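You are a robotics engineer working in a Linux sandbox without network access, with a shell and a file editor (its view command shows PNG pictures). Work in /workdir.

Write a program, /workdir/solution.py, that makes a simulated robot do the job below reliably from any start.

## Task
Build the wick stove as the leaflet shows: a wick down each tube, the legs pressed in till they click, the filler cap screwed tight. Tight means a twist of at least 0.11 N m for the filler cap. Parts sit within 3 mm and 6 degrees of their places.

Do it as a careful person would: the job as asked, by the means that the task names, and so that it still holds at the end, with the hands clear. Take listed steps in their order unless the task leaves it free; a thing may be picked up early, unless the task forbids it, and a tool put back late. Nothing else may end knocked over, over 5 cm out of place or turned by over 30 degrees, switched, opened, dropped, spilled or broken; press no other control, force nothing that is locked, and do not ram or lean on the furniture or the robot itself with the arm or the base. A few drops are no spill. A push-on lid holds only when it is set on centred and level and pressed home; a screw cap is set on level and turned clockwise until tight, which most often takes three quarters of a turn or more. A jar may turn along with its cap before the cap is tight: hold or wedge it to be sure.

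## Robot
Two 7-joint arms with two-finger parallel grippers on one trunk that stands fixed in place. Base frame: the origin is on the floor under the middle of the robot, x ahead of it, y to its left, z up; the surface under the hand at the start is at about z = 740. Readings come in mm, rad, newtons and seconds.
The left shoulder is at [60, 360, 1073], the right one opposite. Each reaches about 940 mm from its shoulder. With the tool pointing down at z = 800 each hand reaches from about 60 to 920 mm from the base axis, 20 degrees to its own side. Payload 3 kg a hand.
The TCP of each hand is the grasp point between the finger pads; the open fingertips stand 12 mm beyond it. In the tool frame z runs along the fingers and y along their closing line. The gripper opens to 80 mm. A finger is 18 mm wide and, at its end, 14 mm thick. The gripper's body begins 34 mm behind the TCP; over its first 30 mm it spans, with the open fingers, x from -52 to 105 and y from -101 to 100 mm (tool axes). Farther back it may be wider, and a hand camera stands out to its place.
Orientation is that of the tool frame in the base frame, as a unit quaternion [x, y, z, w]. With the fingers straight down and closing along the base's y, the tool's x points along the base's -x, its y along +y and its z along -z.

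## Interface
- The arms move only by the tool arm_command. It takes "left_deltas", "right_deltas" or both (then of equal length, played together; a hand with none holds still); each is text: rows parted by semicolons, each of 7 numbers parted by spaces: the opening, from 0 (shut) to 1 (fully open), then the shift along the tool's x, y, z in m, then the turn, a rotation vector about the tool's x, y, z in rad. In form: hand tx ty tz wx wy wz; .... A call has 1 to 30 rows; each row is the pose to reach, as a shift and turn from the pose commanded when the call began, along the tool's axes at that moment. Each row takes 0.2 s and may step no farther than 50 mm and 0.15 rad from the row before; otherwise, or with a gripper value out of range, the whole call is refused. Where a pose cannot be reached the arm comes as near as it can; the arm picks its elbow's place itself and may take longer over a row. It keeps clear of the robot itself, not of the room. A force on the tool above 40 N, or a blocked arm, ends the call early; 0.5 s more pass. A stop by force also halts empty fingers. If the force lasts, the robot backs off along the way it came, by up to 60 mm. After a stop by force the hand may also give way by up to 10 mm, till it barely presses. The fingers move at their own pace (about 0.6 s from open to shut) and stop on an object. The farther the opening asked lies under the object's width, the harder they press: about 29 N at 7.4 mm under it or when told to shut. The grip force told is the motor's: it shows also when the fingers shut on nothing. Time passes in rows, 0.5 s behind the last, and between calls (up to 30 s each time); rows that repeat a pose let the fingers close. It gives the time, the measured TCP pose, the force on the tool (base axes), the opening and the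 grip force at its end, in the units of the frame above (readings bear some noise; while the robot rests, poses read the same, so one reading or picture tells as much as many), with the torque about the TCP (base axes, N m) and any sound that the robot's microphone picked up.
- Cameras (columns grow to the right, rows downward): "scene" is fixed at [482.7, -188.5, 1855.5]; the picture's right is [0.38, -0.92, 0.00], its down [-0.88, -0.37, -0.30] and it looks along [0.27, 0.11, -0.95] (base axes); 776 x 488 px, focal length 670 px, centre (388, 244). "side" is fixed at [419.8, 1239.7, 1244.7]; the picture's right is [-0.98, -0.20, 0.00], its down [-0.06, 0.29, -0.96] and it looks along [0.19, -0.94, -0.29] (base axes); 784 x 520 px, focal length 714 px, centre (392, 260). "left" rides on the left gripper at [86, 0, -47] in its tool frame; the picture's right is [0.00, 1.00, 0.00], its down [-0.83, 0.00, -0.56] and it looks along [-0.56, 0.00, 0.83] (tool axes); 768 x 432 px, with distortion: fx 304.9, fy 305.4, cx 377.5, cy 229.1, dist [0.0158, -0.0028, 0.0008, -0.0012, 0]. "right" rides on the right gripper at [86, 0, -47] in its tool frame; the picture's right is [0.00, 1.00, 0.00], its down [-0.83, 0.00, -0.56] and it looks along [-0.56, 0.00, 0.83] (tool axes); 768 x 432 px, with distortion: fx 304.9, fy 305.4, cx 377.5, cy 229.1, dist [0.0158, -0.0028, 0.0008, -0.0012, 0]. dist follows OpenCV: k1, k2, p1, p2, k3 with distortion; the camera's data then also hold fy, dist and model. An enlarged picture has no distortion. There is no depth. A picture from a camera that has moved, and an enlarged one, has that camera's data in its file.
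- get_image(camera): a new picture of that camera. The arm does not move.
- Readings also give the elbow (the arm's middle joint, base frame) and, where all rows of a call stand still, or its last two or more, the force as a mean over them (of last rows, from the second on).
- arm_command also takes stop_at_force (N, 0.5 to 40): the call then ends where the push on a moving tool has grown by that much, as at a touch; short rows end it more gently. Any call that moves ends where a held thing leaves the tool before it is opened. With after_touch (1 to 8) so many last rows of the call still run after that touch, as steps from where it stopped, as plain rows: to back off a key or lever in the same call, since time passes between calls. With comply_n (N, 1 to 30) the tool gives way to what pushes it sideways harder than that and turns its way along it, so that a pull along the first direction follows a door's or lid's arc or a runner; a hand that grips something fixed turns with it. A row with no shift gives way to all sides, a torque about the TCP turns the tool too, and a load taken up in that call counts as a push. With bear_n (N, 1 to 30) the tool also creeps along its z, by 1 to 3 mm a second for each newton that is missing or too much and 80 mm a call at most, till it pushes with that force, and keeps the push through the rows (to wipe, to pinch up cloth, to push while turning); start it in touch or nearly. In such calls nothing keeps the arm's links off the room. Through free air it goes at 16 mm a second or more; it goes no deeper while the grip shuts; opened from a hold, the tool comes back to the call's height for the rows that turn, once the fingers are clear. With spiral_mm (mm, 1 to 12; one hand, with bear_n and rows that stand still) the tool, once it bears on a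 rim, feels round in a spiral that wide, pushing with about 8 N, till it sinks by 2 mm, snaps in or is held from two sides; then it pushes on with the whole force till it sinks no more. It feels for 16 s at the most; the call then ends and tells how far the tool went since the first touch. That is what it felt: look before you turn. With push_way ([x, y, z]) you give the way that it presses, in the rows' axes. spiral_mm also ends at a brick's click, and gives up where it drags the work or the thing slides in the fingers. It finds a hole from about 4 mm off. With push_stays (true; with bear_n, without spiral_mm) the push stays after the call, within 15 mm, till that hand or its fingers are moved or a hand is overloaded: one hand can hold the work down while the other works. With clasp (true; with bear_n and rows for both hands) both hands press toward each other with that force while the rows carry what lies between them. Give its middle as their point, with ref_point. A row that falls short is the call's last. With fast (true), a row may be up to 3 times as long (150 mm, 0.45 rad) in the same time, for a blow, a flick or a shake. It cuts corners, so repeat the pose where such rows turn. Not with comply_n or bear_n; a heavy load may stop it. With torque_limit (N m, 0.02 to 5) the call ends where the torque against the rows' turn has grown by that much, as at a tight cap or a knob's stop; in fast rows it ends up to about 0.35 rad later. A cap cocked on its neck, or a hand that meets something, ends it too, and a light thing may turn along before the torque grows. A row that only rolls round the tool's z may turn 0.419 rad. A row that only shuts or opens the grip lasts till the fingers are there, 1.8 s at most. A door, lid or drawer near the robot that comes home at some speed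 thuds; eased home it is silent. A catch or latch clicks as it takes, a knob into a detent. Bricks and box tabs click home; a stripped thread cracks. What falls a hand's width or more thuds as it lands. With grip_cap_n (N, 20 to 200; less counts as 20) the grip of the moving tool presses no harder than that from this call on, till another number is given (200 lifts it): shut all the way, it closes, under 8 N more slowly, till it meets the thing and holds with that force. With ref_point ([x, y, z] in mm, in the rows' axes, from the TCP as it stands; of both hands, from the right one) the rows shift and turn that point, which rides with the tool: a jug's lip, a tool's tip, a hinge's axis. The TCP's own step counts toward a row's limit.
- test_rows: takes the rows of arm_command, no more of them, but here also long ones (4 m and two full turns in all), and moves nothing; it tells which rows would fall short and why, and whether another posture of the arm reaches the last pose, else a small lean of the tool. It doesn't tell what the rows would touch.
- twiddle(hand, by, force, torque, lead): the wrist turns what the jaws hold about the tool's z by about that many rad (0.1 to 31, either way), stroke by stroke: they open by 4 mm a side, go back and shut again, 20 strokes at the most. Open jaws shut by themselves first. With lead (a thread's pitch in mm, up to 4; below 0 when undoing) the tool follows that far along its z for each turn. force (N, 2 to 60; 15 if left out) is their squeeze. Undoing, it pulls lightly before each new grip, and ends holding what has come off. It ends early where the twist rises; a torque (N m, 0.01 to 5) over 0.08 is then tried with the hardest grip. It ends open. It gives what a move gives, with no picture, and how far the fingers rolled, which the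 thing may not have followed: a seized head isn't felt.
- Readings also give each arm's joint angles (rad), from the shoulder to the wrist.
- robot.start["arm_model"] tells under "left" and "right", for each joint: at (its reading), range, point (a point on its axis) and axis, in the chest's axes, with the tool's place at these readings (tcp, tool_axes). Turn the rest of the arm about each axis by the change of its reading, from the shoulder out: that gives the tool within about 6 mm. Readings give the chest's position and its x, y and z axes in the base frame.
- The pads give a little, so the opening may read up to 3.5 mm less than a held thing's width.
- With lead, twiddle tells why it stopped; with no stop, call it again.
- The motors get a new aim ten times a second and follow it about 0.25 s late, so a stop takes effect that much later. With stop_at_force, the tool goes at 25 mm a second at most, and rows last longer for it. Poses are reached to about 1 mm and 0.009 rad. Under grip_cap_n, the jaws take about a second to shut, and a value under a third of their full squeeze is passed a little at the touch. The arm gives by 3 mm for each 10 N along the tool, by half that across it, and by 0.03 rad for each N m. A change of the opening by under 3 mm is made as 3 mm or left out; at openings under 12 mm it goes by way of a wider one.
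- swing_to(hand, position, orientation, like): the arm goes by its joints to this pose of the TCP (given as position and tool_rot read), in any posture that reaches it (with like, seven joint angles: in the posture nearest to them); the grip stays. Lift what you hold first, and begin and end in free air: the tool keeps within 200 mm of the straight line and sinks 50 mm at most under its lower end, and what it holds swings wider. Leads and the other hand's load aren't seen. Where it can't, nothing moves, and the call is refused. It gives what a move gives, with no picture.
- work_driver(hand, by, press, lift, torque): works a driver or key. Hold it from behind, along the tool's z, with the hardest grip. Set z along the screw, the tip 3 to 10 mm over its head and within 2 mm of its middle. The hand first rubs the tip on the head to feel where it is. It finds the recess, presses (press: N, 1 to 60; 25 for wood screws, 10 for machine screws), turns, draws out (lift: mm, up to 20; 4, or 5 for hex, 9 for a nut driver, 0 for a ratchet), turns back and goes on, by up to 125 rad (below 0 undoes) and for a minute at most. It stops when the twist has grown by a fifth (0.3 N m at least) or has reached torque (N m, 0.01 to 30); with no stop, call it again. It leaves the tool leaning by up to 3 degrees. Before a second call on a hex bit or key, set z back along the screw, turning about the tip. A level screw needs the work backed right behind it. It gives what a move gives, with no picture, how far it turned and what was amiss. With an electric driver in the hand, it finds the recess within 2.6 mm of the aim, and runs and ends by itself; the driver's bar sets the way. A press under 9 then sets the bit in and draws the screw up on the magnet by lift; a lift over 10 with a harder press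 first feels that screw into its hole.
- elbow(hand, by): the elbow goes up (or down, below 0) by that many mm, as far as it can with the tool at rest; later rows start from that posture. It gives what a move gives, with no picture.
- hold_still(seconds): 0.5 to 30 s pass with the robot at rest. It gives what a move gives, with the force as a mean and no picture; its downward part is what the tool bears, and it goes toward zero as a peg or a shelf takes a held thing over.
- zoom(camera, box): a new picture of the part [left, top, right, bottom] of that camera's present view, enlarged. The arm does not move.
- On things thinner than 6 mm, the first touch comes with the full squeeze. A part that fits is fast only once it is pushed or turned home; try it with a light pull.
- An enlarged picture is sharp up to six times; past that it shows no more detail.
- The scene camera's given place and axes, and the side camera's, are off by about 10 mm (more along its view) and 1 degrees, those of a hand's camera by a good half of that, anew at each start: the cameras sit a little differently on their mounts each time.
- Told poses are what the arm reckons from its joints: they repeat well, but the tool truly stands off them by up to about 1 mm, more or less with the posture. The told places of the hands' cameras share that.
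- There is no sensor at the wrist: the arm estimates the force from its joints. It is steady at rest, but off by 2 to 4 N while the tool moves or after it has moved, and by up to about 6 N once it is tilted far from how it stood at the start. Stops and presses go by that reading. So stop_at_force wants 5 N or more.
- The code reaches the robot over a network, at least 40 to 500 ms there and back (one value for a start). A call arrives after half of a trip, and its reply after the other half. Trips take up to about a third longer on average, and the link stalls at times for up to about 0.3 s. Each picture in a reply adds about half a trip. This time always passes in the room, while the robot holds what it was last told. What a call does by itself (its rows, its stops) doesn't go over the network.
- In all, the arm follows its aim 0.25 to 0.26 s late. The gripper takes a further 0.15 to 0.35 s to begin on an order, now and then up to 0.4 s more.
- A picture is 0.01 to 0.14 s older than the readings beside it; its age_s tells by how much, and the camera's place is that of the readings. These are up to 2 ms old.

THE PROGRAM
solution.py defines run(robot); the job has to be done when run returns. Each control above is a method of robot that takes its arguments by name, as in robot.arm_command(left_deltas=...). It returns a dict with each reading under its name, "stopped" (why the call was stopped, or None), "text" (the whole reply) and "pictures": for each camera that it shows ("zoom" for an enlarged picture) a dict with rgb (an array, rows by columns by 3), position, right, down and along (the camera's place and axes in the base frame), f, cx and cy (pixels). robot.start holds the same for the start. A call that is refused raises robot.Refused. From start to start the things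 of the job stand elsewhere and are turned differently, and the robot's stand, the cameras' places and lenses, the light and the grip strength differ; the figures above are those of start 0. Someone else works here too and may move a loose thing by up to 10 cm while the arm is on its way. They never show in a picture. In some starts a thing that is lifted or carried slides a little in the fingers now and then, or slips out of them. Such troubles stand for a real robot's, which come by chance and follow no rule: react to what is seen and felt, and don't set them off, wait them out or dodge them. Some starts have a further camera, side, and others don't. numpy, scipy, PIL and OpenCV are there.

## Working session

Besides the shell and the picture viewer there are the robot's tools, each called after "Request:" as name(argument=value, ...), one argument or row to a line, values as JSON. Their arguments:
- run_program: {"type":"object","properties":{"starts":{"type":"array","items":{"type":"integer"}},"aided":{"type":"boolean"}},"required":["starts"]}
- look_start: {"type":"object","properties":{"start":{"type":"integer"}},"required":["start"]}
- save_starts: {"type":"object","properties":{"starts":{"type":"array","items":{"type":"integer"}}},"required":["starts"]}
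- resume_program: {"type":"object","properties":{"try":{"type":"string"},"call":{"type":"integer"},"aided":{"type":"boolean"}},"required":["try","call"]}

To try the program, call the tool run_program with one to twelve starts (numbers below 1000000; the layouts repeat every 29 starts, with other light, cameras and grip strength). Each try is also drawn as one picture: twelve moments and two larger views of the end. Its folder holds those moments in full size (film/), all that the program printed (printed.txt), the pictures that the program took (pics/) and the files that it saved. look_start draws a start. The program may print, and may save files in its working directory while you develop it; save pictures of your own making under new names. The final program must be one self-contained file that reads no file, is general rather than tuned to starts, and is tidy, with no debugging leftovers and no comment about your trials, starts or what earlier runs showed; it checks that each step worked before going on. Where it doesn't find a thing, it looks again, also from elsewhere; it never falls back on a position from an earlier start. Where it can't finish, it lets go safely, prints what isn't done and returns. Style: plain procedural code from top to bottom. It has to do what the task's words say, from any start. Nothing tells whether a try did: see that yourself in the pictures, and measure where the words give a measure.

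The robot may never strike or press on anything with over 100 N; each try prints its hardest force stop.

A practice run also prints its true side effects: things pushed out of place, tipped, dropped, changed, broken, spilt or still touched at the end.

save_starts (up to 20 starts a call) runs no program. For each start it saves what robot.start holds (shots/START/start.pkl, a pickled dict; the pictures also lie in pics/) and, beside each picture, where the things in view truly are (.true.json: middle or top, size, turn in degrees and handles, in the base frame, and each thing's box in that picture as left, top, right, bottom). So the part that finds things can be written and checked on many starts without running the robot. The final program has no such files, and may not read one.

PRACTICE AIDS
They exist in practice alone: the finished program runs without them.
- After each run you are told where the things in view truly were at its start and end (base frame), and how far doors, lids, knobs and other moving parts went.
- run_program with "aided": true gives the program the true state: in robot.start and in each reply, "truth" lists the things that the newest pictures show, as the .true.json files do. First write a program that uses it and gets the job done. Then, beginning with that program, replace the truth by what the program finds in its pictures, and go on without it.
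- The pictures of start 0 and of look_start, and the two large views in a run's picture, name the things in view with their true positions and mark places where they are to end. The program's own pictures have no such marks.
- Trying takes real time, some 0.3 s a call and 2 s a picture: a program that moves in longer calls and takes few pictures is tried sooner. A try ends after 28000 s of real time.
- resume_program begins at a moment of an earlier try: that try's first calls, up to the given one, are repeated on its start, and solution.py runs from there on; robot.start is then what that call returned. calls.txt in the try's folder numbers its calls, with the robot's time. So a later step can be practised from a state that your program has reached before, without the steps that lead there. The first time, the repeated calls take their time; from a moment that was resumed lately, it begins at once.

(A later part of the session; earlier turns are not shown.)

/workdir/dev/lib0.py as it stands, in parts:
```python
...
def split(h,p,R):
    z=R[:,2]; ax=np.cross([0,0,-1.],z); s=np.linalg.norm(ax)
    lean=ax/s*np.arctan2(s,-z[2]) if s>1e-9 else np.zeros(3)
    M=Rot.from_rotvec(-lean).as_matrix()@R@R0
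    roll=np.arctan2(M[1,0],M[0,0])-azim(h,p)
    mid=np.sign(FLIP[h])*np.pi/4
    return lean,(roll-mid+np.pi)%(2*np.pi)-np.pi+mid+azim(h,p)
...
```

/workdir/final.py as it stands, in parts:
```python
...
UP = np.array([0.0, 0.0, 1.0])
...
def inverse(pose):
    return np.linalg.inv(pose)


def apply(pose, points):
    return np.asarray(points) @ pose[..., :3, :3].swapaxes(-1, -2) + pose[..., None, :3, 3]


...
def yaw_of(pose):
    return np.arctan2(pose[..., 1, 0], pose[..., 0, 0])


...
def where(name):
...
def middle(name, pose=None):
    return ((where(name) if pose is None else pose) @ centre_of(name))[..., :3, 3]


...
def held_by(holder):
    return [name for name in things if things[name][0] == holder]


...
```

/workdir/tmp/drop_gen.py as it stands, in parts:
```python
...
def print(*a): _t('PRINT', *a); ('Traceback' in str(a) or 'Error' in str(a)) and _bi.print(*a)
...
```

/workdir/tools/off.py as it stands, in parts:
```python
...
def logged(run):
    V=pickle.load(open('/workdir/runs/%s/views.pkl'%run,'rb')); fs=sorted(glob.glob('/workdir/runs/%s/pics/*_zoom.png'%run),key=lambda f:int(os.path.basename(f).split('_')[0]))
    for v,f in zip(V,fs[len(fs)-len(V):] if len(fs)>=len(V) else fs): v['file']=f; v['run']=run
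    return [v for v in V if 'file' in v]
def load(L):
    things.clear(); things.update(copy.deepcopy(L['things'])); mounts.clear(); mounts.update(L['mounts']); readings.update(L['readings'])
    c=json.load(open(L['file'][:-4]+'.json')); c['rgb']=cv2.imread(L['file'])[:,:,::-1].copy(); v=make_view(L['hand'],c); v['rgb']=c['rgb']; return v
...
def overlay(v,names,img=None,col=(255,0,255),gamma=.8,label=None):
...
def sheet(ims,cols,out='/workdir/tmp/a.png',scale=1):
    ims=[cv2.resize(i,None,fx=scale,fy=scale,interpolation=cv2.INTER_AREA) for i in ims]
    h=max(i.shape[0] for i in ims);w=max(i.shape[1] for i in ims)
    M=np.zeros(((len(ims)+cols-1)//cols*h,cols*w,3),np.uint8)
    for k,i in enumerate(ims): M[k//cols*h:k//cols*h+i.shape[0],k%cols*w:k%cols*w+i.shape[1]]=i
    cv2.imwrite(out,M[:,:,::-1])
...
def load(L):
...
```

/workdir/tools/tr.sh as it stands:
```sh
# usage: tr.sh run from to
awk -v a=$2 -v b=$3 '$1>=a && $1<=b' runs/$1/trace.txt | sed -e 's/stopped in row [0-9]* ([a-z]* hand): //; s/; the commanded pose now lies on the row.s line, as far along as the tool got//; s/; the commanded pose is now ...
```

Request:
run_program(
  starts=[19,44,45,46,47,50,33,38],
  aided=true,
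)

```text
start 19: the program ran to its end; ended at 1087 s after 625 calls; force stops 0; side effects: none; picture: runs/035_start19/film.png
truly, at the start (base frame, mm): stove tank middle [757.0, -3.0, 792.0], turned -78.0 degrees; cotton wick middle [671.0, 346.0, 777.0], turned -88.0 degrees; cotton wick middle [711.0, 347.0, 777.0], turned -88.0 degrees; cotton wick middle [672.0, 306.0, 777.0], turned -88.0 degrees; cotton wick middle [712.0, 307.0, 777.0], turned -88.0 degrees; cotton wick middle [673.0, 266.0, 777.0], turned -88.0 degrees; cotton wick middle [713.0, 267.0, 777.0], turned -88.0 degrees; small burner sleeve middle [722.0, 441.0, 776.0], turned 22.0 degrees; large burner sleeve middle [877.0, 274.0, 775.0], turned -31.0 degrees; pan ring middle [805.0, -323.0, 755.0], turned 147.0 degrees; filler cap middle [571.0, -141.0, 751.0], turned -174.0 degrees; stove leg middle [599.0, -227.0, 811.0], turned -99.0 degrees; stove leg middle [592.0, -271.0, 811.0], turned -99.0 degrees; stove leg middle [585.0, -316.0, 811.0], turned -99.0 degrees; leg block middle [592.0, -271.0, 755.0], turned -99.0 degrees; wick block middle [692.0, 306.0, 753.0], turned -88.0 degrees
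truly, at the end (base frame, mm): stove tank middle [730.0, -25.0, 792.0], turned -96.0 degrees; cotton wick middle [734.0, 15.0, 821.0], turned -84.0 degrees; cotton wick middle [692.0, -42.0, 821.0], turned -84.0 degrees; cotton wick middle [767.0, -8.0, 821.0], turned -80.0 degrees; cotton wick middle [697.0, 0.0, 821.0], turned -85.0 degrees; cotton wick middle [725.0, -65.0, 821.0], turned -81.0 degrees; cotton wick middle [763.0, -49.0, 821.0], turned -86.0 degrees; small burner sleeve middle [730.0, -25.0, 871.0], turned 21.0 degrees; large burner sleeve middle [729.0, -23.0, 870.0], turned -26.0 degrees; pan ring middle [729.0, -27.0, 924.0], turned 144.0 degrees; filler cap middle [633.0, -14.0, 822.0], turned 90.0 degrees; stove leg middle [824.0, -35.0, 856.0], turned -47.0 degrees; stove leg middle [673.0, -101.0, 856.0], turned 12.0 degrees; stove leg middle [692.0, 62.0, 856.0], turned -96.0 degrees; leg block middle [592.0, -271.0, 755.0], turned -99.0 degrees; wick block middle [691.0, 307.0, 753.0], turned -89.0 degrees

 #53 cap k2 573,-133,751/0 ok
 #178 wick 1 k0 671,346,778/0 ok
 #227 wick 2 k0 710,347,778/1 ok
 #274 wick 3 k5 671,306,778/0 ok ok
 #341 wick 5 k0 672,267,778/1 ok ok ok ok
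 #445 leg 1 k2 585,-315,811/0 ok
 #501 leg 2 k2 592,-272,811/0 ok
 #555 leg 3 k0 599,-226,812/0 ok ok

start 44: the program ran to its end; ended at 1193 s after 655 calls; force stops 0; side effects: none; picture: runs/035_start44/film.png
truly, at the start (base frame, mm): stove tank middle [816.0, -38.0, 792.0], turned 4.0 degrees; cotton wick middle [662.0, 312.0, 777.0], turned -81.0 degrees; cotton wick middle [701.0, 318.0, 777.0], turned -81.0 degrees; cotton wick middle [668.0, 272.0, 777.0], turned -81.0 degrees; cotton wick middle [707.0, 278.0, 777.0], turned -81.0 degrees; cotton wick middle [674.0, 233.0, 777.0], turned -81.0 degrees; cotton wick middle [714.0, 239.0, 777.0], turned -81.0 degrees; small burner sleeve middle [595.0, 84.0, 776.0], turned 10.0 degrees; large burner sleeve middle [925.0, 236.0, 775.0], turned -82.0 degrees; pan ring middle [823.0, -369.0, 755.0], turned -18.0 degrees; filler cap middle [635.0, -120.0, 751.0], turned 100.0 degrees; stove leg middle [643.0, -206.0, 811.0], turned -89.0 degrees; stove leg middle [644.0, -251.0, 811.0], turned -89.0 degrees; stove leg middle [645.0, -296.0, 811.0], turned -89.0 degrees; wick block middle [688.0, 275.0, 753.0], turned -81.0 degrees; leg block middle [644.0, -251.0, 755.0], turned -89.0 degrees
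truly, at the end (base frame, mm): stove tank middle [750.0, -8.0, 792.0], turned -4.0 degrees; cotton wick middle [773.0, 26.0, 821.0], turned -83.0 degrees; cotton wick middle [709.0, -5.0, 821.0], turned -79.0 degrees; cotton wick middle [727.0, -42.0, 821.0], turned -73.0 degrees; cotton wick middle [732.0, 28.0, 821.0], turned -84.0 degrees; cotton wick middle [768.0, -45.0, 821.0], turned -89.0 degrees; cotton wick middle [791.0, -11.0, 821.0], turned -79.0 degrees; small burner sleeve middle [750.0, -7.0, 871.0], turned 12.0 degrees; large burner sleeve middle [751.0, -7.0, 870.0], turned -85.0 degrees; pan ring middle [751.0, -6.0, 924.0], turned -4.0 degrees; filler cap middle [743.0, -105.0, 822.0], turned -178.0 degrees; stove leg middle [665.0, -50.0, 856.0], turned -25.0 degrees; stove leg middle [829.0, -61.0, 856.0], turned -53.0 degrees; stove leg middle [757.0, 87.0, 856.0], turned -113.0 degrees; leg block middle [644.0, -251.0, 755.0], turned -89.0 degrees; wick block middle [686.0, 277.0, 753.0], turned -81.0 degrees

 #55 cap k3 633,-77,758/116 ok
 #207 wick 1 k0 662,312,778/0 ok
 #254 wick 2 k0 701,319,778/1 ok
 #301 wick 3 k0 668,272,778/1 ok ok
 #368 wick 5 k3 673,233,778/0 ok ok ok ok
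 #475 leg 1 k3 644,-207,811/0 ok
 #528 leg 2 k0 644,-251,811/0 ok
 #583 leg 3 k9 645,-297,812/0 ok ok

start 45: the program ran to its end; ended at 1418 s after 756 calls; force stops 0; side effects: none; picture: runs/035_start45/film.png
truly, at the start (base frame, mm): stove tank middle [746.0, 42.0, 792.0], turned -92.0 degrees; cotton wick middle [637.0, 320.0, 777.0], turned -81.0 degrees; cotton wick middle [677.0, 326.0, 777.0], turned -81.0 degrees; cotton wick middle [643.0, 280.0, 777.0], turned -81.0 degrees; cotton wick middle [683.0, 286.0, 777.0], turned -81.0 degrees; cotton wick middle [650.0, 241.0, 777.0], turned -81.0 degrees; cotton wick middle [689.0, 247.0, 777.0], turned -81.0 degrees; small burner sleeve middle [598.0, 466.0, 776.0], turned 173.0 degrees; large burner sleeve middle [906.0, 258.0, 775.0], turned -67.0 degrees; pan ring middle [828.0, -232.0, 755.0], turned -83.0 degrees; filler cap middle [585.0, 56.0, 751.0], turned 143.0 degrees; stove leg middle [604.0, -130.0, 811.0], turned -94.0 degrees; stove leg middle [601.0, -175.0, 811.0], turned -94.0 degrees; stove leg middle [598.0, -220.0, 811.0], turned -94.0 degrees; leg block middle [601.0, -175.0, 755.0], turned -94.0 degrees; wick block middle [663.0, 283.0, 753.0], turned -81.0 degrees
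truly, at the end (base frame, mm): stove tank middle [733.0, 2.0, 792.0], turned -123.0 degrees; cotton wick middle [756.0, 37.0, 821.0], turned -88.0 degrees; cotton wick middle [693.0, 4.0, 821.0], turned -81.0 degrees; cotton wick middle [774.0, 0.0, 821.0], turned -85.0 degrees; cotton wick middle [711.0, -33.0, 821.0], turned -81.0 degrees; cotton wick middle [715.0, 38.0, 821.0], turned -58.0 degrees; cotton wick middle [752.0, -35.0, 821.0], turned -86.0 degrees; small burner sleeve middle [734.0, 2.0, 871.0], turned 18.0 degrees; large burner sleeve middle [734.0, 3.0, 870.0], turned -72.0 degrees; pan ring middle [736.0, 0.0, 924.0], turned -123.0 degrees; filler cap middle [652.0, 54.0, 823.0], turned -40.0 degrees; stove leg middle [738.0, 97.0, 856.0], turned -53.0 degrees; stove leg middle [813.0, -50.0, 856.0], turned -53.0 degrees; stove leg middle [649.0, -42.0, 856.0], turned 18.0 degrees; wick block middle [663.0, 285.0, 753.0], turned -82.0 degrees; leg block middle [600.0, -175.0, 755.0], turned -94.0 degrees

 #53 cap k1 585,33,756/90 d r ok
 #284 wick 1 k2 638,319,778/0 ok
 #333 wick 2 k0 676,326,778/0 ok
 #380 wick 3 k1 643,280,778/0 ok ok
 #445 wick 5 k6 650,242,778/0 ok ok (#507 small sleeve slipped out of the left han) ok ok
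 #589 leg 1 k7 598,-220,812/0 ok
 #641 leg 2 k9 605,-176,812/4 ok
 #692 leg 3 k9 603,-130,812/0 ok ok

start 46: the program ran to its end; ended at 1316 s after 722 calls; force stops 0; side effects: none; picture: runs/035_start46/film.png
truly, at the start (base frame, mm): stove tank middle [823.0, -1.0, 792.0], turned -97.0 degrees; cotton wick middle [717.0, 353.0, 777.0], turned -107.0 degrees; cotton wick middle [755.0, 342.0, 777.0], turned -107.0 degrees; cotton wick middle [705.0, 315.0, 777.0], turned -107.0 degrees; cotton wick middle [744.0, 303.0, 777.0], turned -107.0 degrees; cotton wick middle [694.0, 277.0, 777.0], turned -107.0 degrees; cotton wick middle [732.0, 265.0, 777.0], turned -107.0 degrees; small burner sleeve middle [610.0, 319.0, 776.0], turned 111.0 degrees; large burner sleeve middle [937.0, 238.0, 775.0], turned -87.0 degrees; pan ring middle [812.0, -333.0, 755.0], turned -17.0 degrees; filler cap middle [607.0, -31.0, 751.0], turned -73.0 degrees; stove leg middle [618.0, -122.0, 811.0], turned -98.0 degrees; stove leg middle [611.0, -167.0, 811.0], turned -98.0 degrees; stove leg middle [605.0, -211.0, 811.0], turned -98.0 degrees; leg block middle [611.0, -167.0, 755.0], turned -98.0 degrees
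truly, at the end (base frame, mm): stove tank middle [720.0, 19.0, 792.0], turned -119.0 degrees; cotton wick middle [761.0, 20.0, 821.0], turned -109.0 degrees; cotton wick middle [701.0, -17.0, 821.0], turned -104.0 degrees; cotton wick middle [742.0, -16.0, 821.0], turned -105.0 degrees; cotton wick middle [679.0, 18.0, 821.0], turned -112.0 degrees; cotton wick middle [699.0, 54.0, 821.0], turned -116.0 degrees; cotton wick middle [740.0, 55.0, 821.0], turned -122.0 degrees; small burner sleeve middle [720.0, 19.0, 871.0], turned 113.0 degrees; large burner sleeve middle [721.0, 19.0, 870.0], turned -90.0 degrees; pan ring middle [720.0, 21.0, 924.0], turned 1.0 degrees; filler cap middle [635.0, 65.0, 823.0], turned 48.0 degrees; stove leg middle [718.0, 114.0, 856.0], turned -72.0 degrees; stove leg middle [804.0, -26.0, 856.0], turned -152.0 degrees; stove leg middle [639.0, -31.0, 856.0], turned -94.0 degrees; wick block middle [724.0, 309.0, 753.0], turned -108.0 degrees; leg block middle [611.0, -167.0, 755.0], turned -98.0 degrees

 #52 cap k6 626,-46,756/90 d r ok
 #295 wick 1 k7 731,266,778/1 ok
 #341 wick 2 k6 693,277,778/1 ok
 #387 wick 3 k0 743,304,777/0 ok ok
 #452 wick 5 k6 755,342,778/0 ok ok ok ok
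 #555 leg 1 k8 604,-212,811/0 ok
 #605 leg 2 k2 611,-167,811/0 ok
 #659 leg 3 k6 617,-123,812/0 ok ok

start 47: the program ran to its end; ended at 1700 s after 852 calls; force stops 0; side effects: none; picture: runs/035_start47/film.png
truly, at the start (base frame, mm): stove tank middle [803.0, 11.0, 792.0], turned -89.0 degrees; cotton wick middle [674.0, 304.0, 777.0], turned -101.0 degrees; cotton wick middle [713.0, 296.0, 777.0], turned -101.0 degrees; cotton wick middle [666.0, 265.0, 777.0], turned -101.0 degrees; cotton wick middle [705.0, 257.0, 777.0], turned -101.0 degrees; cotton wick middle [658.0, 225.0, 777.0], turned -101.0 degrees; cotton wick middle [697.0, 217.0, 777.0], turned -101.0 degrees; small burner sleeve middle [621.0, 83.0, 776.0], turned -25.0 degrees; large burner sleeve middle [959.0, 311.0, 775.0], turned 74.0 degrees; pan ring middle [842.0, -324.0, 755.0], turned -169.0 degrees; filler cap middle [622.0, -45.0, 751.0], turned -39.0 degrees; stove leg middle [605.0, -172.0, 811.0], turned -100.0 degrees; stove leg middle [598.0, -217.0, 811.0], turned -100.0 degrees; stove leg middle [590.0, -261.0, 811.0], turned -100.0 degrees; wick block middle [686.0, 261.0, 753.0], turned -101.0 degrees; leg block middle [598.0, -217.0, 755.0], turned -100.0 degrees
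truly, at the end (base frame, mm): stove tank middle [740.0, -44.0, 792.0], turned -122.0 degrees; cotton wick middle [782.0, -45.0, 821.0], turned -103.0 degrees; cotton wick middle [760.0, -80.0, 821.0], turned -175.0 degrees; cotton wick middle [719.0, -79.0, 821.0], turned -100.0 degrees; cotton wick middle [762.0, -9.0, 821.0], turned -117.0 degrees; cotton wick middle [700.0, -43.0, 821.0], turned -96.0 degrees; cotton wick middle [721.0, -9.0, 821.0], turned -121.0 degrees; small burner sleeve middle [740.0, -45.0, 871.0], turned -27.0 degrees; large burner sleeve middle [741.0, -44.0, 870.0], turned 13.0 degrees; pan ring middle [743.0, -46.0, 924.0], turned -122.0 degrees; filler cap middle [658.0, 7.0, 823.0], turned -122.0 degrees; stove leg middle [743.0, 51.0, 856.0], turned -82.0 degrees; stove leg middle [821.0, -94.0, 856.0], turned -139.0 degrees; stove leg middle [657.0, -89.0, 856.0], turned 8.0 degrees; leg block middle [597.0, -217.0, 755.0], turned -100.0 degrees; wick block middle [686.0, 262.0, 753.0], turned -101.0 degrees
 (#39 fingers did not get hold of the tank)
 #74 cap k3 640,25,756/90 d d r (#195 cap slipped out of the right hand) ok
 #352 wick 1 k0 698,218,778/0 ok
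 #399 wick 2 k1 659,227,778/0 ok
 #446 wick 3 k0 706,257,778/0 (#475 wick 3 slipped out of the left hand) ok ok
 #541 wick 5 k2 713,296,778/1 (#585 place for the wick 5 is out of reach) ok ok ok ok
 #680 leg 1 k0 589,-261,811/0 ok
 #733 leg 2 k6 597,-217,811/0 ok
 #786 leg 3 k0 605,-172,811/0 ok ok

start 50: the program ran to its end; ended at 1242 s after 641 calls; force stops 0; side effects: none; picture: runs/035_start50/film.png
truly, at the start (base frame, mm): stove tank middle [754.0, 29.0, 792.0], turned 92.0 degrees; cotton wick middle [676.0, 280.0, 777.0], turned -95.0 degrees; cotton wick middle [715.0, 276.0, 777.0], turned -95.0 degrees; cotton wick middle [672.0, 240.0, 777.0], turned -95.0 degrees; cotton wick middle [712.0, 237.0, 777.0], turned -95.0 degrees; cotton wick middle [668.0, 200.0, 777.0], turned -95.0 degrees; cotton wick middle [708.0, 197.0, 777.0], turned -95.0 degrees; small burner sleeve middle [928.0, 392.0, 776.0], turned 109.0 degrees; large burner sleeve middle [658.0, 407.0, 775.0], turned -45.0 degrees; pan ring middle [834.0, -254.0, 755.0], turned -25.0 degrees; filler cap middle [600.0, -125.0, 751.0], turned -175.0 degrees; stove leg middle [646.0, -204.0, 811.0], turned -96.0 degrees; stove leg middle [641.0, -248.0, 811.0], turned -96.0 degrees; stove leg middle [636.0, -293.0, 811.0], turned -96.0 degrees; leg block middle [641.0, -248.0, 755.0], turned -96.0 degrees; wick block middle [692.0, 238.0, 753.0], turned -95.0 degrees
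truly, at the end (base frame, mm): stove tank middle [657.0, 44.0, 792.0], turned 7.0 degrees; cotton wick middle [641.0, 6.0, 821.0], turned -93.0 degrees; cotton wick middle [616.0, 39.0, 821.0], turned -92.0 degrees; cotton wick middle [681.0, 10.0, 821.0], turned -92.0 degrees; cotton wick middle [632.0, 77.0, 821.0], turned -95.0 degrees; cotton wick middle [698.0, 49.0, 821.0], turned -88.0 degrees; cotton wick middle [673.0, 81.0, 821.0], turned -77.0 degrees; small burner sleeve middle [658.0, 44.0, 871.0], turned 110.0 degrees; large burner sleeve middle [656.0, 44.0, 870.0], turned -43.0 degrees; pan ring middle [657.0, 46.0, 924.0], turned 6.0 degrees; filler cap middle [668.0, -52.0, 823.0], turned -93.0 degrees; stove leg middle [646.0, 138.0, 856.0], turned -163.0 degrees; stove leg middle [744.0, 6.0, 856.0], turned -15.0 degrees; stove leg middle [581.0, -13.0, 856.0], turned 25.0 degrees; leg block middle [641.0, -248.0, 755.0], turned -96.0 degrees; wick block middle [693.0, 239.0, 753.0], turned -94.0 degrees

 #68 cap k4 629,-114,751/0 ok
 #202 wick 1 k5 709,196,777/0 ok
 #248 wick 2 k0 669,201,777/0 ok
 #297 wick 3 k0 713,237,778/0 ok ok
 #363 wick 5 k2 716,278,778/0 ok ok ok ok
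 #466 leg 1 k2 636,-293,811/0 ok
 #522 leg 2 k0 641,-248,811/0 ok
 #575 leg 3 k0 645,-203,811/0 ok ok

start 33: the program ran to its end; ended at 3018 s after 1300 calls; force stops 0; side effects: stove leg on the floor; stove leg on the floor; picture: runs/035_start33/film.png
truly, at the start (base frame, mm): stove tank middle [795.0, -43.0, 792.0], turned -18.0 degrees; cotton wick middle [632.0, 245.0, 777.0], turned -63.0 degrees; cotton wick middle [668.0, 264.0, 777.0], turned -63.0 degrees; cotton wick middle [651.0, 210.0, 777.0], turned -63.0 degrees; cotton wick middle [686.0, 228.0, 777.0], turned -63.0 degrees; cotton wick middle [669.0, 174.0, 777.0], turned -63.0 degrees; cotton wick middle [705.0, 193.0, 777.0], turned -63.0 degrees; small burner sleeve middle [771.0, 405.0, 776.0], turned 21.0 degrees; large burner sleeve middle [910.0, 224.0, 775.0], turned -103.0 degrees; pan ring middle [817.0, -448.0, 755.0], turned 3.0 degrees; filler cap middle [576.0, 36.0, 751.0], turned 41.0 degrees; stove leg middle [648.0, -281.0, 811.0], turned -113.0 degrees; stove leg middle [630.0, -322.0, 811.0], turned -113.0 degrees; stove leg middle [612.0, -364.0, 811.0], turned -113.0 degrees; leg block middle [630.0, -322.0, 755.0], turned -113.0 degrees; wick block middle [668.0, 219.0, 753.0], turned -63.0 degrees
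truly, at the end (base frame, mm): stove tank middle [724.0, 15.0, 792.0], turned -2.0 degrees; cotton wick middle [746.0, 49.0, 821.0], turned -57.0 degrees; cotton wick middle [705.0, 52.0, 821.0], turned -69.0 degrees; cotton wick middle [702.0, -19.0, 821.0], turned -59.0 degrees; cotton wick middle [765.0, 14.0, 821.0], turned -66.0 degrees; cotton wick middle [682.0, 17.0, 821.0], turned -56.0 degrees; cotton wick middle [743.0, -21.0, 821.0], turned -60.0 degrees; small burner sleeve middle [724.0, 15.0, 871.0], turned 17.0 degrees; large burner sleeve middle [724.0, 15.0, 870.0], turned -129.0 degrees; pan ring middle [817.0, -448.0, 755.0], turned 3.0 degrees; filler cap middle [720.0, -82.0, 823.0], turned 94.0 degrees; stove leg middle [95.0, -471.0, 6.0], turned -63.0 degrees; stove leg middle [640.0, -29.0, 856.0], turned 171.0 degrees; stove leg middle [419.0, -427.0, 6.0], turned 94.0 degrees; leg block middle [630.0, -322.0, 755.0], turned -113.0 degrees; wick block middle [669.0, 219.0, 753.0], turned -62.0 degrees
 (#42 fingers did not get hold of the cap) (#50 right arm did not get there: out of its )
 #62 cap k6 566,-16,751/180 ok
 #228 wick 1 k4 631,246,778/0 ok
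 #275 wick 2 k0 668,264,778/0 ok
 #326 wick 3 k0 651,210,777/0 ok ok
 #391 wick 5 k0 670,174,778/0 (#412 wick 5 is not where it was) ok ok ok ok
 #516 leg 1 k0 612,-364,811/0 (#549 ound no way there; nothing moved) N X X X X X X X X GIVE UP
 #809 leg 2 k5 614,-328,824/16 419,-427,6/90 (#843 ound no way there; nothing moved) ok
 #886 leg 3 k4 95,-471,6/90 419,-427,6/90 N N GIVE UP found

start 38: the program ran to its end; ended at 1100 s after 616 calls; force stops 0; side effects: none; picture: runs/035_start38/film.png
truly, at the start (base frame, mm): stove tank middle [805.0, 71.0, 792.0], turned -80.0 degrees; cotton wick middle [677.0, 335.0, 777.0], turned -91.0 degrees; cotton wick middle [716.0, 334.0, 777.0], turned -91.0 degrees; cotton wick middle [676.0, 295.0, 777.0], turned -91.0 degrees; cotton wick middle [716.0, 294.0, 777.0], turned -91.0 degrees; cotton wick middle [675.0, 255.0, 777.0], turned -91.0 degrees; cotton wick middle [715.0, 254.0, 777.0], turned -91.0 degrees; small burner sleeve middle [624.0, 428.0, 776.0], turned -8.0 degrees; large burner sleeve middle [924.0, 309.0, 775.0], turned -12.0 degrees; pan ring middle [847.0, -273.0, 755.0], turned 75.0 degrees; filler cap middle [734.0, -108.0, 751.0], turned 102.0 degrees; stove leg middle [608.0, -163.0, 811.0], turned -106.0 degrees; stove leg middle [596.0, -206.0, 811.0], turned -106.0 degrees; stove leg middle [584.0, -249.0, 811.0], turned -106.0 degrees; leg block middle [596.0, -206.0, 755.0], turned -106.0 degrees; wick block middle [696.0, 294.0, 753.0], turned -91.0 degrees
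truly, at the end (base frame, mm): stove tank middle [695.0, 61.0, 792.0], turned -119.0 degrees; cotton wick middle [675.0, 26.0, 821.0], turned -89.0 degrees; cotton wick middle [716.0, 26.0, 821.0], turned -89.0 degrees; cotton wick middle [654.0, 60.0, 821.0], turned -87.0 degrees; cotton wick middle [674.0, 97.0, 821.0], turned -104.0 degrees; cotton wick middle [736.0, 62.0, 821.0], turned -84.0 degrees; cotton wick middle [715.0, 97.0, 821.0], turned -87.0 degrees; small burner sleeve middle [695.0, 62.0, 871.0], turned -10.0 degrees; large burner sleeve middle [694.0, 62.0, 870.0], turned -26.0 degrees; pan ring middle [693.0, 61.0, 924.0], turned 121.0 degrees; filler cap middle [610.0, 108.0, 823.0], turned -166.0 degrees; stove leg middle [693.0, 156.0, 856.0], turned -77.0 degrees; stove leg middle [778.0, 15.0, 856.0], turned -109.0 degrees; stove leg middle [614.0, 12.0, 856.0], turned -107.0 degrees; wick block middle [695.0, 295.0, 753.0], turned -91.0 degrees; leg block middle [595.0, -205.0, 755.0], turned -106.0 degrees

 #52 cap k5 730,-112,751/0 ok
 #177 wick 1 k0 715,254,777/0 ok
 #224 wick 2 k0 674,255,778/1 ok
 #273 wick 3 k0 714,294,778/1 ok ok
 #340 wick 5 k3 716,335,778/0 ok ok ok ok
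 #443 leg 1 k2 584,-249,811/0 ok
 #496 leg 2 k8 596,-205,811/0 ok
 #549 leg 3 k4 608,-162,812/0 ok ok
```

```bash
cd /workdir && bash tools/tr.sh 035_start33 505 575 150; awk '$1>=528 && $1<=552' runs/035_start33/trace.txt | grep -o "^...\|q \[[^]]*\]" | paste -s | cut -c1-1200
```

```text
505 1058.2 settle tank [0,344] at [724,16,792] tilt 0 true-est [0,-1,0] tilt 0 0s
505 1058.2 sits large sleeve 1.0 at [724,16,871] tilt 0 true-est [-0,-1,-0] tilt 0 0s
505 1058.2 plan leg 1 right tilt 10 tank [1] 0.1s
506 1058.2 make_way/park/move l [599,419,1061] F [-1,-0,0] w 14.6 g 0.0 
507 1062.4 grasp/travel/move r [612,-364,944] F [1,-0,-0] w 26.2 g 0.1 
508 1065.6 settle leg block [0.95,274] at [630,-323,755] tilt 0 true-est [0,0,-0] tilt 0 0s
509 1065.6 pick/grasp/move r [612,-363,896] F [1,0,-0] w 26.2 g 0.0 
510 1068.0 settle leg block [0.96,224] at [630,-323,755] tilt 0 true-est [-0,0,0] tilt 0 0s
511 1068.0 pick/grasp/feel r [612,-364,846] F [1,0,-1] w 26.2 g 0.0 
512 1072.9 pick/grasp/set_jaws r [612,-364,846] F [0,0,-0] w 10.8 g 29.2 
513 1074.6 pick/move r [612,-364,876] F [0,0,-1] w 10.8 g 28.9 
514 1076.2 pick/rise r [612,-364,913] F [0,0,-2] w 18.9 g 0.0 
515 1078.1 pick/rise/set_jaws r [612,-364,914] F [0,1,-2] w 0.0 g 21.9 
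516 1079.6 PRINT DROP leg 1
517 1079.6 free_hands/set_jaws r [612,-364,914] F [1,1,-2] w 11.9 g 0.0 
518 1081.6 rise/rise/move r [612,-365,979] F [0,0,-2] w 11.9 g 0.0 
519 1083.3 sits/travel/move r [695,104,981] F [1,-1,-0] w 79.9 g 0.0 
520 1088.3 settle tank [0.91,322] at [724,14,792] tilt 0 true-est [-0,0,0] tilt 0 0s
520 1088.3 sits small sleeve 1.0 at [725,14,871] tilt 0 true-est [-0,0,-0] tilt 0 0s
521 1088.3 sits/travel/move r [698,102,979] F [0,-1,-0] w 79.9 g 0.1 
522 1090.1 settle tank [0.89,333] at [724,14,792] tilt 0 true-est [-0,0,-0] tilt 0 0s
522 1090.1 sits large sleeve 1.0 at [724,14,870] tilt 0 true-est [-0,0,-0] tilt 0 0s
523 1090.1 truly []
524 1090.1 views_of/travel/move r [496,-408,981] F [-0,-4,-2] w 79.9 g 0.1 
526 1095.5 views_of/travel/move r [500,-272,980] F [-1,-4,-0] w 79.9 g 0.2 
528 1097.9 views_of/travel/move r [633,-274,980] F [-0,-1,-0] w 79.9 g 0.1 
530 1100.3 views_of/travel/move r [631,-410,980] F [0,-1,-1] w 79.9 g 0.0 
531 1102.5 search_fallen leg 1 1.0 at [613,-365,812] tilt 1 true-est [-1,0,-0] tilt 0 13s
532 1102.5 views_of/travel/move r [499,-409,980] F [1,-5,-0] w 79.9 g 0.1 
534 1120.2 views_of/travel/move r [499,-273,979] F [-0,-4,-0] w 79.9 g 0.0 
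536 1122.4 views_of/travel/move r [634,-275,980] F [0,-1,-1] w 79.9 g 0.0 
538 1125.1 views_of/travel/move r [632,-409,979] F [0,-1,-0] w 79.9 g 0.0 
539 1127.3 search_fallen leg 1 1.0 at [613,-365,812] tilt 0 true-est [-0,0,-1] tilt 0 9s
539 1127.3 find_fallen leg 1 at [613,-365,812] tilt 0 true-est [-0,0,-1] tilt 0 24s
539 1127.3 plan leg 1 right tilt 10 tank [1] 0.2s
540 1127.3 grasp/travel/move r [613,-364,944] F [0,-0,-0] w 26.2 g 0.1 
541 1140.7 settle leg block [0.95,274] at [630,-322,755] tilt 0 true-est [0,0,-0] tilt 0 0s
542 1140.7 pick/grasp/move r [611,-363,896] F [1,-1,-1] w 26.2 g 0.1 
543 1143.0 settle leg block [0.96,224] at [630,-322,755] tilt 0 true-est [0,0,0] tilt 0 0s
544 1143.0 pick/grasp/feel r [612,-363,846] F [1,0,-1] w 26.2 g 0.1 
545 1147.9 pick/grasp/set_jaws r [611,-363,846] F [0,-0,-1] w 10.8 g 29.1 
546 1149.7 pick/move r [612,-362,875] F [1,-0,-2] w 10.8 g 29.3 
547 1151.4 rise/rise/move r [611,-362,1029] F [0,-1,-1] w 10.8 g 28.9 
548 1153.9 measure_held leg 1 1.0 at [612,-362,995] tilt 0 true-est [0,-0,0] tilt 0 0s
549 1153.9 travel/park/move r [600,-379,1119] F [0,-2,-1] w 10.8 g 28.7 
549 1158.0 PRINT it found no way there; nothing moved
549 1158.0 PRINT it found no way there; nothing moved
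549 1158.0 PRINT the place for the leg 1 is out of reach
550 1158.0 free_hands/set_aside/feel r [600,-380,869] F [-0,-4,-0] w 10.8 g 29.1 STOP force
551 1170.5 set_aside/let_go/set_jaws r [600,-380,869] F [-0,-4,-0] w 25.9 g 0.1 
552 1172.1 rise/rise/move r [600,-380,979] F [0,-3,-0] w 25.9 g 0.0 heard: thud
553 1174.6 travel/park/move r [599,-380,1060] F [0,-3,-1] w 25.9 g 0.0 
554 1176.2 sits/travel/park r [600,-379,1060] F [0,-3,-1] w 25.9 g 0.1 
555 1180.9 sits/travel/move r [697,101,976] F [-0,-2,0] w 79.9 g 0.1 
556 1184.8 settle tank [0.91,330] at [725,14,792] tilt 0 true-est [-0,1,-0] tilt 0 0s
556 1184.8 sits small sleeve 1.0 at [725,14,871] tilt 0 true-est [-1,1,-0] tilt 0 0s
557 1184.8 rise/rise/move r [697,101,980] F [-0,-2,0] w 79.9 g 0.1 
558 1186.7 sits/travel/move r [698,102,980] F [-0,-1,0] w 79.9 g 0.1 
559 1187.8 settle tank [0.89,333] at [725,14,792] tilt 0 true-est [-0,0,0] tilt 0 0s
559 1187.8 sits large sleeve 1.0 at [725,14,870] tilt 0 true-est [-0,0,-0] tilt 0 0s
560 1187.8 truly [([419,-427,6],90)]
561 1187.8 views_of/travel/move r [498,-409,980] F [0,-5,-1] w 79.9 g 0.0 
563 1193.1 views_of/travel/move r [500,-287,980] F [-0,-5,-0] w 79.9 g 0.1 
565 1195.5 views_of/travel/move r [630,-294,980] F [1,-3,-0] w 79.9 g 0.0 
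567 1197.9 views_of/travel/move r [621,-409,979] F [1,-1,-0] w 79.9 g 0.1 
568 1200.1 search_fallen leg 1 0.0 lost 13s
569 1200.1 views_of/travel/move r [527,-409,982] F [0,-2,-1] w 79.9 g 0.1 
571 1217.1 views_of/travel/move r [555,-344,979] F [-1,-5,-0] w 79.9 g 0.2 
573 1219.2 views_of/travel/move r [693,-363,980] F [0,-2,0] w 79.9 g 0.1 
575 1221.7 views_of/travel/move r [665,-408,980] F [1,-2,0] w 79.9 g 0.2 
528	q [0.7, 0.2, -0.6, 2.2, 0.1, 0.6, -3.2]	530	q [0.6, 0.1, -0.6, 2.2, 0.2, 0.6, -3.2]	531	532	q [-0.2, -0.2, -0.2, 2.8, -1.2, -0.1, -2.2]	534	q [0.1, -0.2, -0.1, 2.8, -1.1, -0.1, -2.2]	536	q [1.0, 0.2, -0.9, 2.2, 0.3, 0.7, -3.3]	538	q [0.9, 0.2, -1.0, 2.2, 0.3, 0.6, -3.3]	539	539	539	540	q [1.2, 0.6, -1.2, 2.1, 0.5, 0.9, -1.6]	541	542	q [1.1, 0.6, -1.1, 2.2, 0.6, 0.8, -1.7]	543	544	q [1.0, 0.7, -1.0, 2.1, 0.7, 0.7, -1.7]	545	q [1.0, 0.7, -1.0, 2.1, 0.7, 0.7, -1.7]	546	q [1.1, 0.7, -1.1, 2.2, 0.6, 0.8, -1.7]	547	q [1.4, 0.5, -1.5, 2.1, 0.4, 1.1, -1.6]	548	549	q [2.1, 0.4, -2.2, 2.3, 0.3, 0.8, -3.0]	549	549	549	550	q [2.2, -0.4, -2.3, 2.3, -1.2, 0.4, -1.8]	551	q [2.2, -0.4, -2.3, 2.3, -1.2, 0.4, -1.8]	552	q [1.7, 0.0, -1.7, 2.4, -0.3, 0.4, -2.5]
```

```bash
cd /workdir && cat > tmp/v.py <<'E'
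import glob,re
n=0
for f in sorted(glob.glob('runs/0[23][0-9]_start*/trace.txt')):
    if int(f[5:8])<26: continue
    L=open(f).read().split('\n'); last={}; prev=None
    for l in L:
        m=re.match(r'\s*(\d+)\s+\S+ (\S+) ([lr]) (\[.*?\]).* q (\[.*?\])',l)
        if m:
            if m[2].endswith('park'): print('ok  ',f[5:16],m[1],m[3],[round(x) for x in eval(m[4])],last[m[3]][5].replace(' ',''),'->',m[5].replace(' ',''))
            last[m[3]]=m; prev=m
        elif 'no way there' in l and prev: print('REF ',f[5:16],prev[1],prev[3],[round(x) for x in eval(prev[4])],prev[5].replace(' ','')); prev=None
E
python tmp/v.py > tmp/sw.txt; grep -c ok tmp/sw.txt; grep REF tmp/sw.txt; python - <<'E'
import re
R=[l for l in open('/workdir/tmp/sw.txt') if l.startswith('ok')]
R.sort(key=lambda l:-abs(eval(l.split()[-3])[2]))
print(''.join(R[:14]))
E
```

```text
108
REF  034_start19 657 r [600, -380, 1120] [2.2,0.4,-2.2,2.3,0.2,0.8,-3.0]
REF  034_start45 670 r [600, -380, 1119] [2.2,0.3,-2.3,2.3,0.2,0.8,-2.9]
REF  034_start50 654 r [602, -380, 1122] [2.2,0.3,-2.2,2.3,0.2,0.8,-2.9]
REF  034_start50 774 r [601, -380, 1135] [2.1,0.4,-2.2,2.2,0.3,0.8,-3.0]
REF  035_start33 549 r [600, -380, 1120] [2.1,0.4,-2.2,2.3,0.3,0.8,-3.0]
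REF  035_start33 843 r [600, -380, 1120] [-2.2,0.3,2.3,2.3,-0.5,0.8,-2.4]
ok   034_start19 80 r [600, -380, 1060] [-2.3,0.2,2.3,2.4,-0.4,0.6,-2.5] -> [-0.2,-0.1,0.2,2.4,-0.2,0.6,-2.6]
ok   034_start45 671 r [600, -380, 1120] [2.2,0.3,-2.3,2.3,0.2,0.8,-2.9] -> [-0.1,-0.2,0.1,2.3,-0.1,0.7,-2.7]
ok   034_start51 625 r [654, -311, 1074] [2.3,0.3,-2.3,2.3,0.2,0.7,-2.9] -> [1.4,0.2,-1.3,2.1,-0.1,0.9,-2.1]
ok   035_start33 844 r [600, -380, 1120] [-2.2,0.3,2.3,2.3,-0.5,0.8,-2.4] -> [-0.1,-0.2,0.1,2.3,-0.1,0.7,-2.7]
ok   034_start19 658 r [600, -380, 1120] [2.2,0.4,-2.2,2.3,0.2,0.8,-3.0] -> [-0.1,-0.2,0.1,2.3,-0.2,0.7,-2.7]
ok   034_start50 655 r [600, -379, 1121] [2.2,0.3,-2.2,2.3,0.2,0.8,-2.9] -> [-0.1,-0.2,0.1,2.3,-0.2,0.8,-2.7]
ok   035_start19 559 r [600, -381, 1060] [2.1,0.3,-2.2,2.4,0.2,0.6,-2.9] -> [-0.2,-0.1,0.1,2.4,-0.2,0.6,-2.6]
ok   034_start19 142 r [600, -380, 1060] [-2.0,0.3,2.1,2.3,-0.6,0.7,-2.3] -> [-0.2,-0.1,0.2,2.4,-0.2,0.6,-2.6]
ok   035_start33 104 l [600, 420, 1060] [-2.2,0.2,2.1,2.3,-0.5,0.7,-2.4] -> [-0.2,-0.1,0.1,2.4,-0.2,0.6,-2.6]
ok   035_start33 554 r [600, -380, 1060] [2.1,0.3,-2.1,2.4,0.2,0.6,-2.9] -> [-0.1,-0.1,0.1,2.4,-0.2,0.6,-2.6]
ok   035_start44 543 r [600, -380, 1060] [2.1,0.3,-2.1,2.4,0.2,0.6,-2.9] -> [-0.2,-0.1,0.1,2.4,-0.2,0.6,-2.6]
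ok   035_start50 502 r [600, -380, 1120] [2.1,0.4,-2.1,2.3,0.3,0.8,-3.0] -> [-0.1,-0.2,0.1,2.3,-0.2,0.8,-2.7]
ok   034_start45 65 l [600, 420, 1060] [-1.9,0.5,1.9,2.3,-0.9,0.8,-2.2] -> [-0.2,-0.1,0.1,2.4,-0.2,0.6,-2.6]
ok   034_start49 339 l [600, 420, 1060] [-2.0,0.4,1.9,2.3,-0.7,0.7,-2.3] -> [-0.2,-0.1,0.1,2.4,-0.2,0.6,-2.6]
```

```bash
cd /workdir && bash tools/tr.sh 035_start33 34 56 190; echo; bash tools/tr.sh 035_start47 32 48 150; echo;  bash tools/tr.sh 035_start47 578 612 150
```

```text
 34 91.6 rise/rise/move r [735,-43,916] F [0,-1,-0] w 63.7 g 0.0 
 35 93.2 settle tank [0.92,702] at [736,-43,792] tilt 0 true-est [-0,0,0] tilt 0 0s
 35 93.2 plan cap right tilt 0 tank [1] 0.2s
 36 93.2 grasp/travel/move r [575,36,914] F [1,-0,-0] w 45.6 g 0.0 
 37 96.2 settle cap [0.88,93] at [576,35,751] tilt 0 true-est [-0,1,-0] tilt 0 0s
 38 96.2 pick/grasp/move r [576,35,785] F [1,-0,0] w 45.6 g 0.1 
 39 99.5 settle cap [0.65,83] at [576,36,751] tilt 0 true-est [-0,0,-0] tilt 0 0s
 40 99.5 pick/grasp/feel r [576,35,785] F [0,0,0] w 45.6 g 0.0 STOP force
 41 101.5 pick/grasp/set_jaws r [576,35,785] F [-0,-0,0] w 45.6 g 0.0 
 42 102.8 pick/grasp/move r [576,34,806] F [1,0,-0] w 45.6 g 0.0 
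 42 104.3 PRINT the fingers did not get hold of the cap
 43 104.3 rise/rise/move r [576,34,950] F [0,-0,-0] w 45.6 g 0.1 
 44 106.8 make_way/park/move r [600,-380,1059] F [1,-2,-0] w 45.6 g 0.0 
 45 110.2 find/travel/move l [619,229,1090] F [-1,-1,2] w 79.9 g 0.1 
 46 112.5 search cap 1.0 at [576,37,751] tilt 0 true-est [0,-0,-0] tilt 0 1s
 46 112.5 plan cap right tilt 0 tank [1] 0.2s
 47 112.5 make_way/park/move l [599,420,1059] F [-1,-1,0] w 79.9 g 0.1 
 48 116.1 grasp/travel/move r [576,36,914] F [2,-1,-0] w 45.6 g 0.1 
 49 119.5 settle cap [0.89,92] at [576,37,751] tilt 0 true-est [-0,-0,-0] tilt 0 0s
 50 119.5 pick/grasp/move r [580,40,801] F [-1,1,27] w 45.6 g 0.0 
 50 122.9 PRINT the right arm did not get there: out of its reach
 51 122.9 rise/rise/move r [580,38,900] F [1,0,-0] w 45.6 g 0.1 
 51 125.0 PRINT the right arm did not get there: out of its reach
 52 125.0 rise/rise/move r [580,38,914] F [1,0,0] w 45.6 g 0.1 
 52 126.1 plan cap right tilt 0 tank [1] 0.2s
 53 126.1 grasp/travel/move r [576,36,914] F [1,-0,-0] w 45.6 g 0.1 
 54 130.3 settle cap [0.86,92] at [577,36,751] tilt 0 true-est [-0,-0,0] tilt 0 0s
 55 130.3 pick/grasp/move r [577,35,785] F [0,-1,0] w 45.6 g 0.1 
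 56 133.6 settle cap [0.83,83] at [577,37,751] tilt 0 true-est [-1,-0,0] tilt 0 0s

 32 69.2 search leg block 1.0 at [599,-216,755] tilt 0 true-est [-0,-1,0] tilt 0 2s
 33 69.2 grasp/travel/move r [802,12,918] F [-0,-0,1] w 63.9 g 0.0 
 34 74.9 settle tank [0.88,734] at [803,12,792] tilt 0 true-est [-0,-0,-0] tilt 0 0s
 35 74.9 slide_tank/grasp/move r [804,11,867] F [-0,-1,2] w 63.9 g 0.0 
 36 76.9 slide_tank/grasp/feel r [803,11,852] F [-0,-1,3] w 63.9 g 0.0 
 37 78.8 slide_tank/grasp/set_jaws r [802,11,852] F [-0,-1,3] w 0.0 g 18.9 
 38 80.5 slide_tank/grasp/set_jaws r [802,11,853] F [-0,-1,3] w 63.9 g 0.0 
 39 82.2 slide_tank/grasp/move r [802,12,868] F [-0,-1,1] w 63.9 g 0.0 
 39 83.2 PRINT the fingers did not get hold of the tank
 40 83.2 rise/rise/move r [803,11,916] F [-1,-0,2] w 63.9 g 0.0 
 41 84.5 make_way/park/move r [600,-379,1061] F [0,0,1] w 63.9 g 0.0 
 42 88.6 grasp/make_way/park r [600,-379,1060] F [-0,-0,3] w 63.9 g 0.0 
 43 91.1 grasp/travel/move l [802,10,915] F [0,1,1] w 63.9 g 0.0 
 44 94.6 settle tank [0.06,721] at [797,2,792] tilt 0 true-est [91,43,0] tilt 0 0s
 45 94.6 search tank 1.0 at [889,45,792] tilt 0 true-est [-0,-0,0] tilt 0 1s
 46 94.6 grasp/travel/move l [838,125,916] F [2,0,1] w 36.0 g 0.1 
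 47 99.3 settle tank [0.88,590] at [890,45,792] tilt 0 true-est [-0,-0,-0] tilt 0 0s
 48 99.3 slide_tank/grasp/move l [839,125,867] F [1,0,2] w 36.0 g 0.0 

578 1235.5 settle wick block [0.91,267] at [686,261,753] tilt 0 true-est [-0,-0,-0] tilt 0 0s
579 1235.5 pick/grasp/move l [713,296,833] F [3,-0,0] w 21.6 g 0.1 
580 1237.8 settle wick block [0.86,183] at [686,262,753] tilt 0 true-est [-0,-0,-0] tilt 0 0s
581 1237.8 pick/grasp/feel l [713,297,795] F [3,-0,0] w 21.6 g 0.0 
582 1241.4 pick/grasp/set_jaws l [713,297,795] F [3,-0,-0] w 7.8 g 28.1 
583 1242.9 pick/move l [713,297,826] F [2,-2,-1] w 7.5 g 28.3 
584 1244.3 rise/rise/move l [713,296,950] F [2,-2,-1] w 7.5 g 28.5 
585 1246.4 measure_held wick 5 0.0 at [713,297,926] tilt 0 true-est [-0,-0,-0] tilt 1 0s
585 1246.4 PRINT the place for the wick 5 is out of reach
586 1246.4 rise/rise/move l [713,296,958] F [2,-0,-2] w 7.5 g 27.9 
587 1248.2 set_in/travel/move l [705,258,958] F [2,1,0] w 7.5 g 28.0 
588 1249.2 set_in/travel/move l [706,257,857] F [3,-1,1] w 7.5 g 27.5 
589 1250.6 measure_held wick 5 1.0 at [705,257,833] tilt 0 true-est [-0,0,-0] tilt 0 0s
590 1250.6 settle wick block [0.96,194] at [686,261,753] tilt 0 true-est [0,-0,0] tilt 0 0s
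591 1250.6 set_aside/set_in/move l [706,258,831] F [2,-2,2] w 7.5 g 27.9 
592 1253.0 set_aside/set_in/feel l [706,258,802] F [1,-1,7] w 7.5 g 27.5 
593 1255.9 set_aside/set_in/feel l [706,258,802] F [1,-2,2] w 7.5 g 28.1 
594 1256.8 leave/let_go/set_jaws l [706,258,802] F [1,-2,1] w 22.5 g 0.0 
595 1258.2 rise/rise/move l [706,257,915] F [2,-0,-0] w 22.5 g 0.0 
595 1260.1 plan wick 5 left tilt 20 tank [-1,1] 0.2s
596 1260.1 grasp/travel/move l [706,257,916] F [1,-0,-0] w 22.5 g 0.1 
597 1261.5 settle wick block [0.94,272] at [686,261,753] tilt 0 true-est [0,-0,0] tilt 0 0s
598 1261.5 pick/grasp/move l [705,257,832] F [4,-1,2] w 22.5 g 0.0 
599 1263.8 settle wick block [0.94,217] at [686,261,753] tilt 0 true-est [0,-0,0] tilt 0 0s
600 1263.8 pick/grasp/feel l [704,257,796] F [2,-1,0] w 22.5 g 0.0 
601 1267.4 pick/grasp/set_jaws l [704,257,796] F [1,-0,0] w 7.8 g 28.4 
602 1268.9 pick/move l [704,257,825] F [2,-0,0] w 7.8 g 27.9 
603 1270.3 rise/rise/move l [704,257,952] F [4,-1,-1] w 7.8 g 28.1 
604 1272.4 measure_held wick 5 1.0 at [705,258,934] tilt 0 true-est [0,-0,-0] tilt 0 0s
605 1272.4 set_in/travel/move l [759,-80,950] F [1,-0,0] w 7.8 g 27.7 
606 1276.1 set_in/travel/move l [759,-80,921] F [2,-2,-0] w 7.8 g 27.7 
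607 1277.1 measure_held wick 5 1.0 at [760,-81,904] tilt 0 true-est [0,-0,-0] tilt 0 0s
608 1277.1 settle tank [0.94,479] at [740,-45,792] tilt 0 true-est [-0,0,0] tilt 0 0s
609 1277.1 set_in/move l [758,-81,894] F [1,-2,0] w 7.8 g 27.5 
610 1279.5 set_in/feel l [759,-81,861] F [1,-1,2] w 7.8 g 27.8 
611 1282.4 leave/let_go/set_jaws l [759,-81,861] F [1,-1,1] w 21.9 g 0.0 
612 1283.9 rise/rise/move l [759,-81,916] F [1,-1,-0] w 21.9 g 0.0 
```

```bash
cd /workdir && awk '$1==40 || $1==50 || $1==51 || $1==38' runs/035_start33/trace.txt | cut -c1-400; cat > tmp/v.py <<'E'
exec(open('tools/off.py').read())
V=[v for v in logged('035_start33') if v['n'] in (37,39,49,54,56)]
ims=[]
for L in V:
    v=load(L); ims.append(overlay(v,['tank','cap'],label=str(L['n'])))
    T=where('right'); print(L['n'], np.degrees(yaw_of(T)), 'tank in tool', apply(inverse(T),[where('tank')[:3,3]+UP*103]), {n:apply(inverse(T),[middle(n)])[0,:2].round() for n in held_by('room')})
sheet(ims,3,scale=.55)
E
python tmp/v.py
```

```text
 38   96.2 pick/grasp/move r [576.5, 35.1, 785.6] F [1.4, -0.6, 0.3] Mz 0.09 w 45.6 g 0.1 q [0.6, 0.7, 0.0, 1.8, -0.0, 0.6, -3.0] 
 40   99.5 pick/grasp/feel r [576.3, 35.6, 785.3] F [0.3, 0.1, 0.3] Mz 0.01 w 45.6 g 0.0 q [0.6, 0.7, 0.0, 1.8, -0.0, 0.6, -3.0] STOP stopped in row 3 (right hand): the force on the tool changed by as much as was asked; the commanded pose now lies on the row's line, as far along as the tool got
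 50  119.5 pick/grasp/move r [580.3, 40.6, 801.8] F [-1.7, 1.5, 27.9] Mz -0.04 w 45.6 g 0.0 q [0.7, 0.7, -0.0, 1.8, 0.0, 0.6, -1.3] 
 50  122.9 PRINT the right arm did not get there: out of its reach
 51  122.9 rise/rise/move r [580.0, 38.6, 900.3] F [1.0, 0.1, -0.3] Mz 0.01 w 45.6 g 0.1 q [0.6, 0.5, 0.0, 1.8, -0.0, 0.8, -1.3] 
 51  125.0 PRINT the right arm did not get there: out of its reach
37 27.18283848519137 tank in tool [[106.46 144.04  71.29]] {'tank': array([107., 144.]), 'ring': array([ -7., 543.]), 'large sleeve': array([383., -15.]), 'leg block': array([-115.,  344.]), 'wick block': array([ 166., -122.]), 'small sleeve': array([ 342., -240.]), 'cap': array([ 1., -0.])}
39 30.158296768653543 tank in tool [[ 98.64 147.56 -57.67]] {'tank': array([ 99., 148.]), 'ring': array([-35., 540.]), 'large sleeve': array([383.,   3.]), 'leg block': array([-133.,  337.]), 'wick block': array([ 172., -114.]), 'small sleeve': array([ 354., -223.]), 'cap': array([-0., -0.])}
49 -66.07656922103537 tank in tool [[ 137.4 -113.9   71. ]] {'tank': array([ 137., -114.]), 'ring': array([542., -23.]), 'large sleeve': array([ -37., -381.]), 'leg block': array([350.,  96.]), 'wick block': array([-131., -158.]), 'small sleeve': array([-259., -327.]), 'cap': array([-1.,  0.])}
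54 -179.08374536229695 tank in tool [[-158.15  -82.33   71.41]] {'tank': array([-158.,  -83.]), 'ring': array([-233., -491.]), 'large sleeve': array([-335.,  182.]), 'leg block': array([ -48., -361.]), 'wick block': array([-94., 182.]), 'small sleeve': array([-199.,  366.]), 'cap': array([ 1., -1.])}
56 178.39492603577546 tank in tool [[-160.84  -74.28  -57.13]] {'tank': array([-161.,  -74.]), 'ring': array([-254., -478.]), 'large sleeve': array([-327.,  199.]), 'leg block': array([ -64., -356.]), 'wick block': array([-86., 188.]), 'small sleeve': array([-183.,  376.]), 'cap': array([0., 1.])}
```

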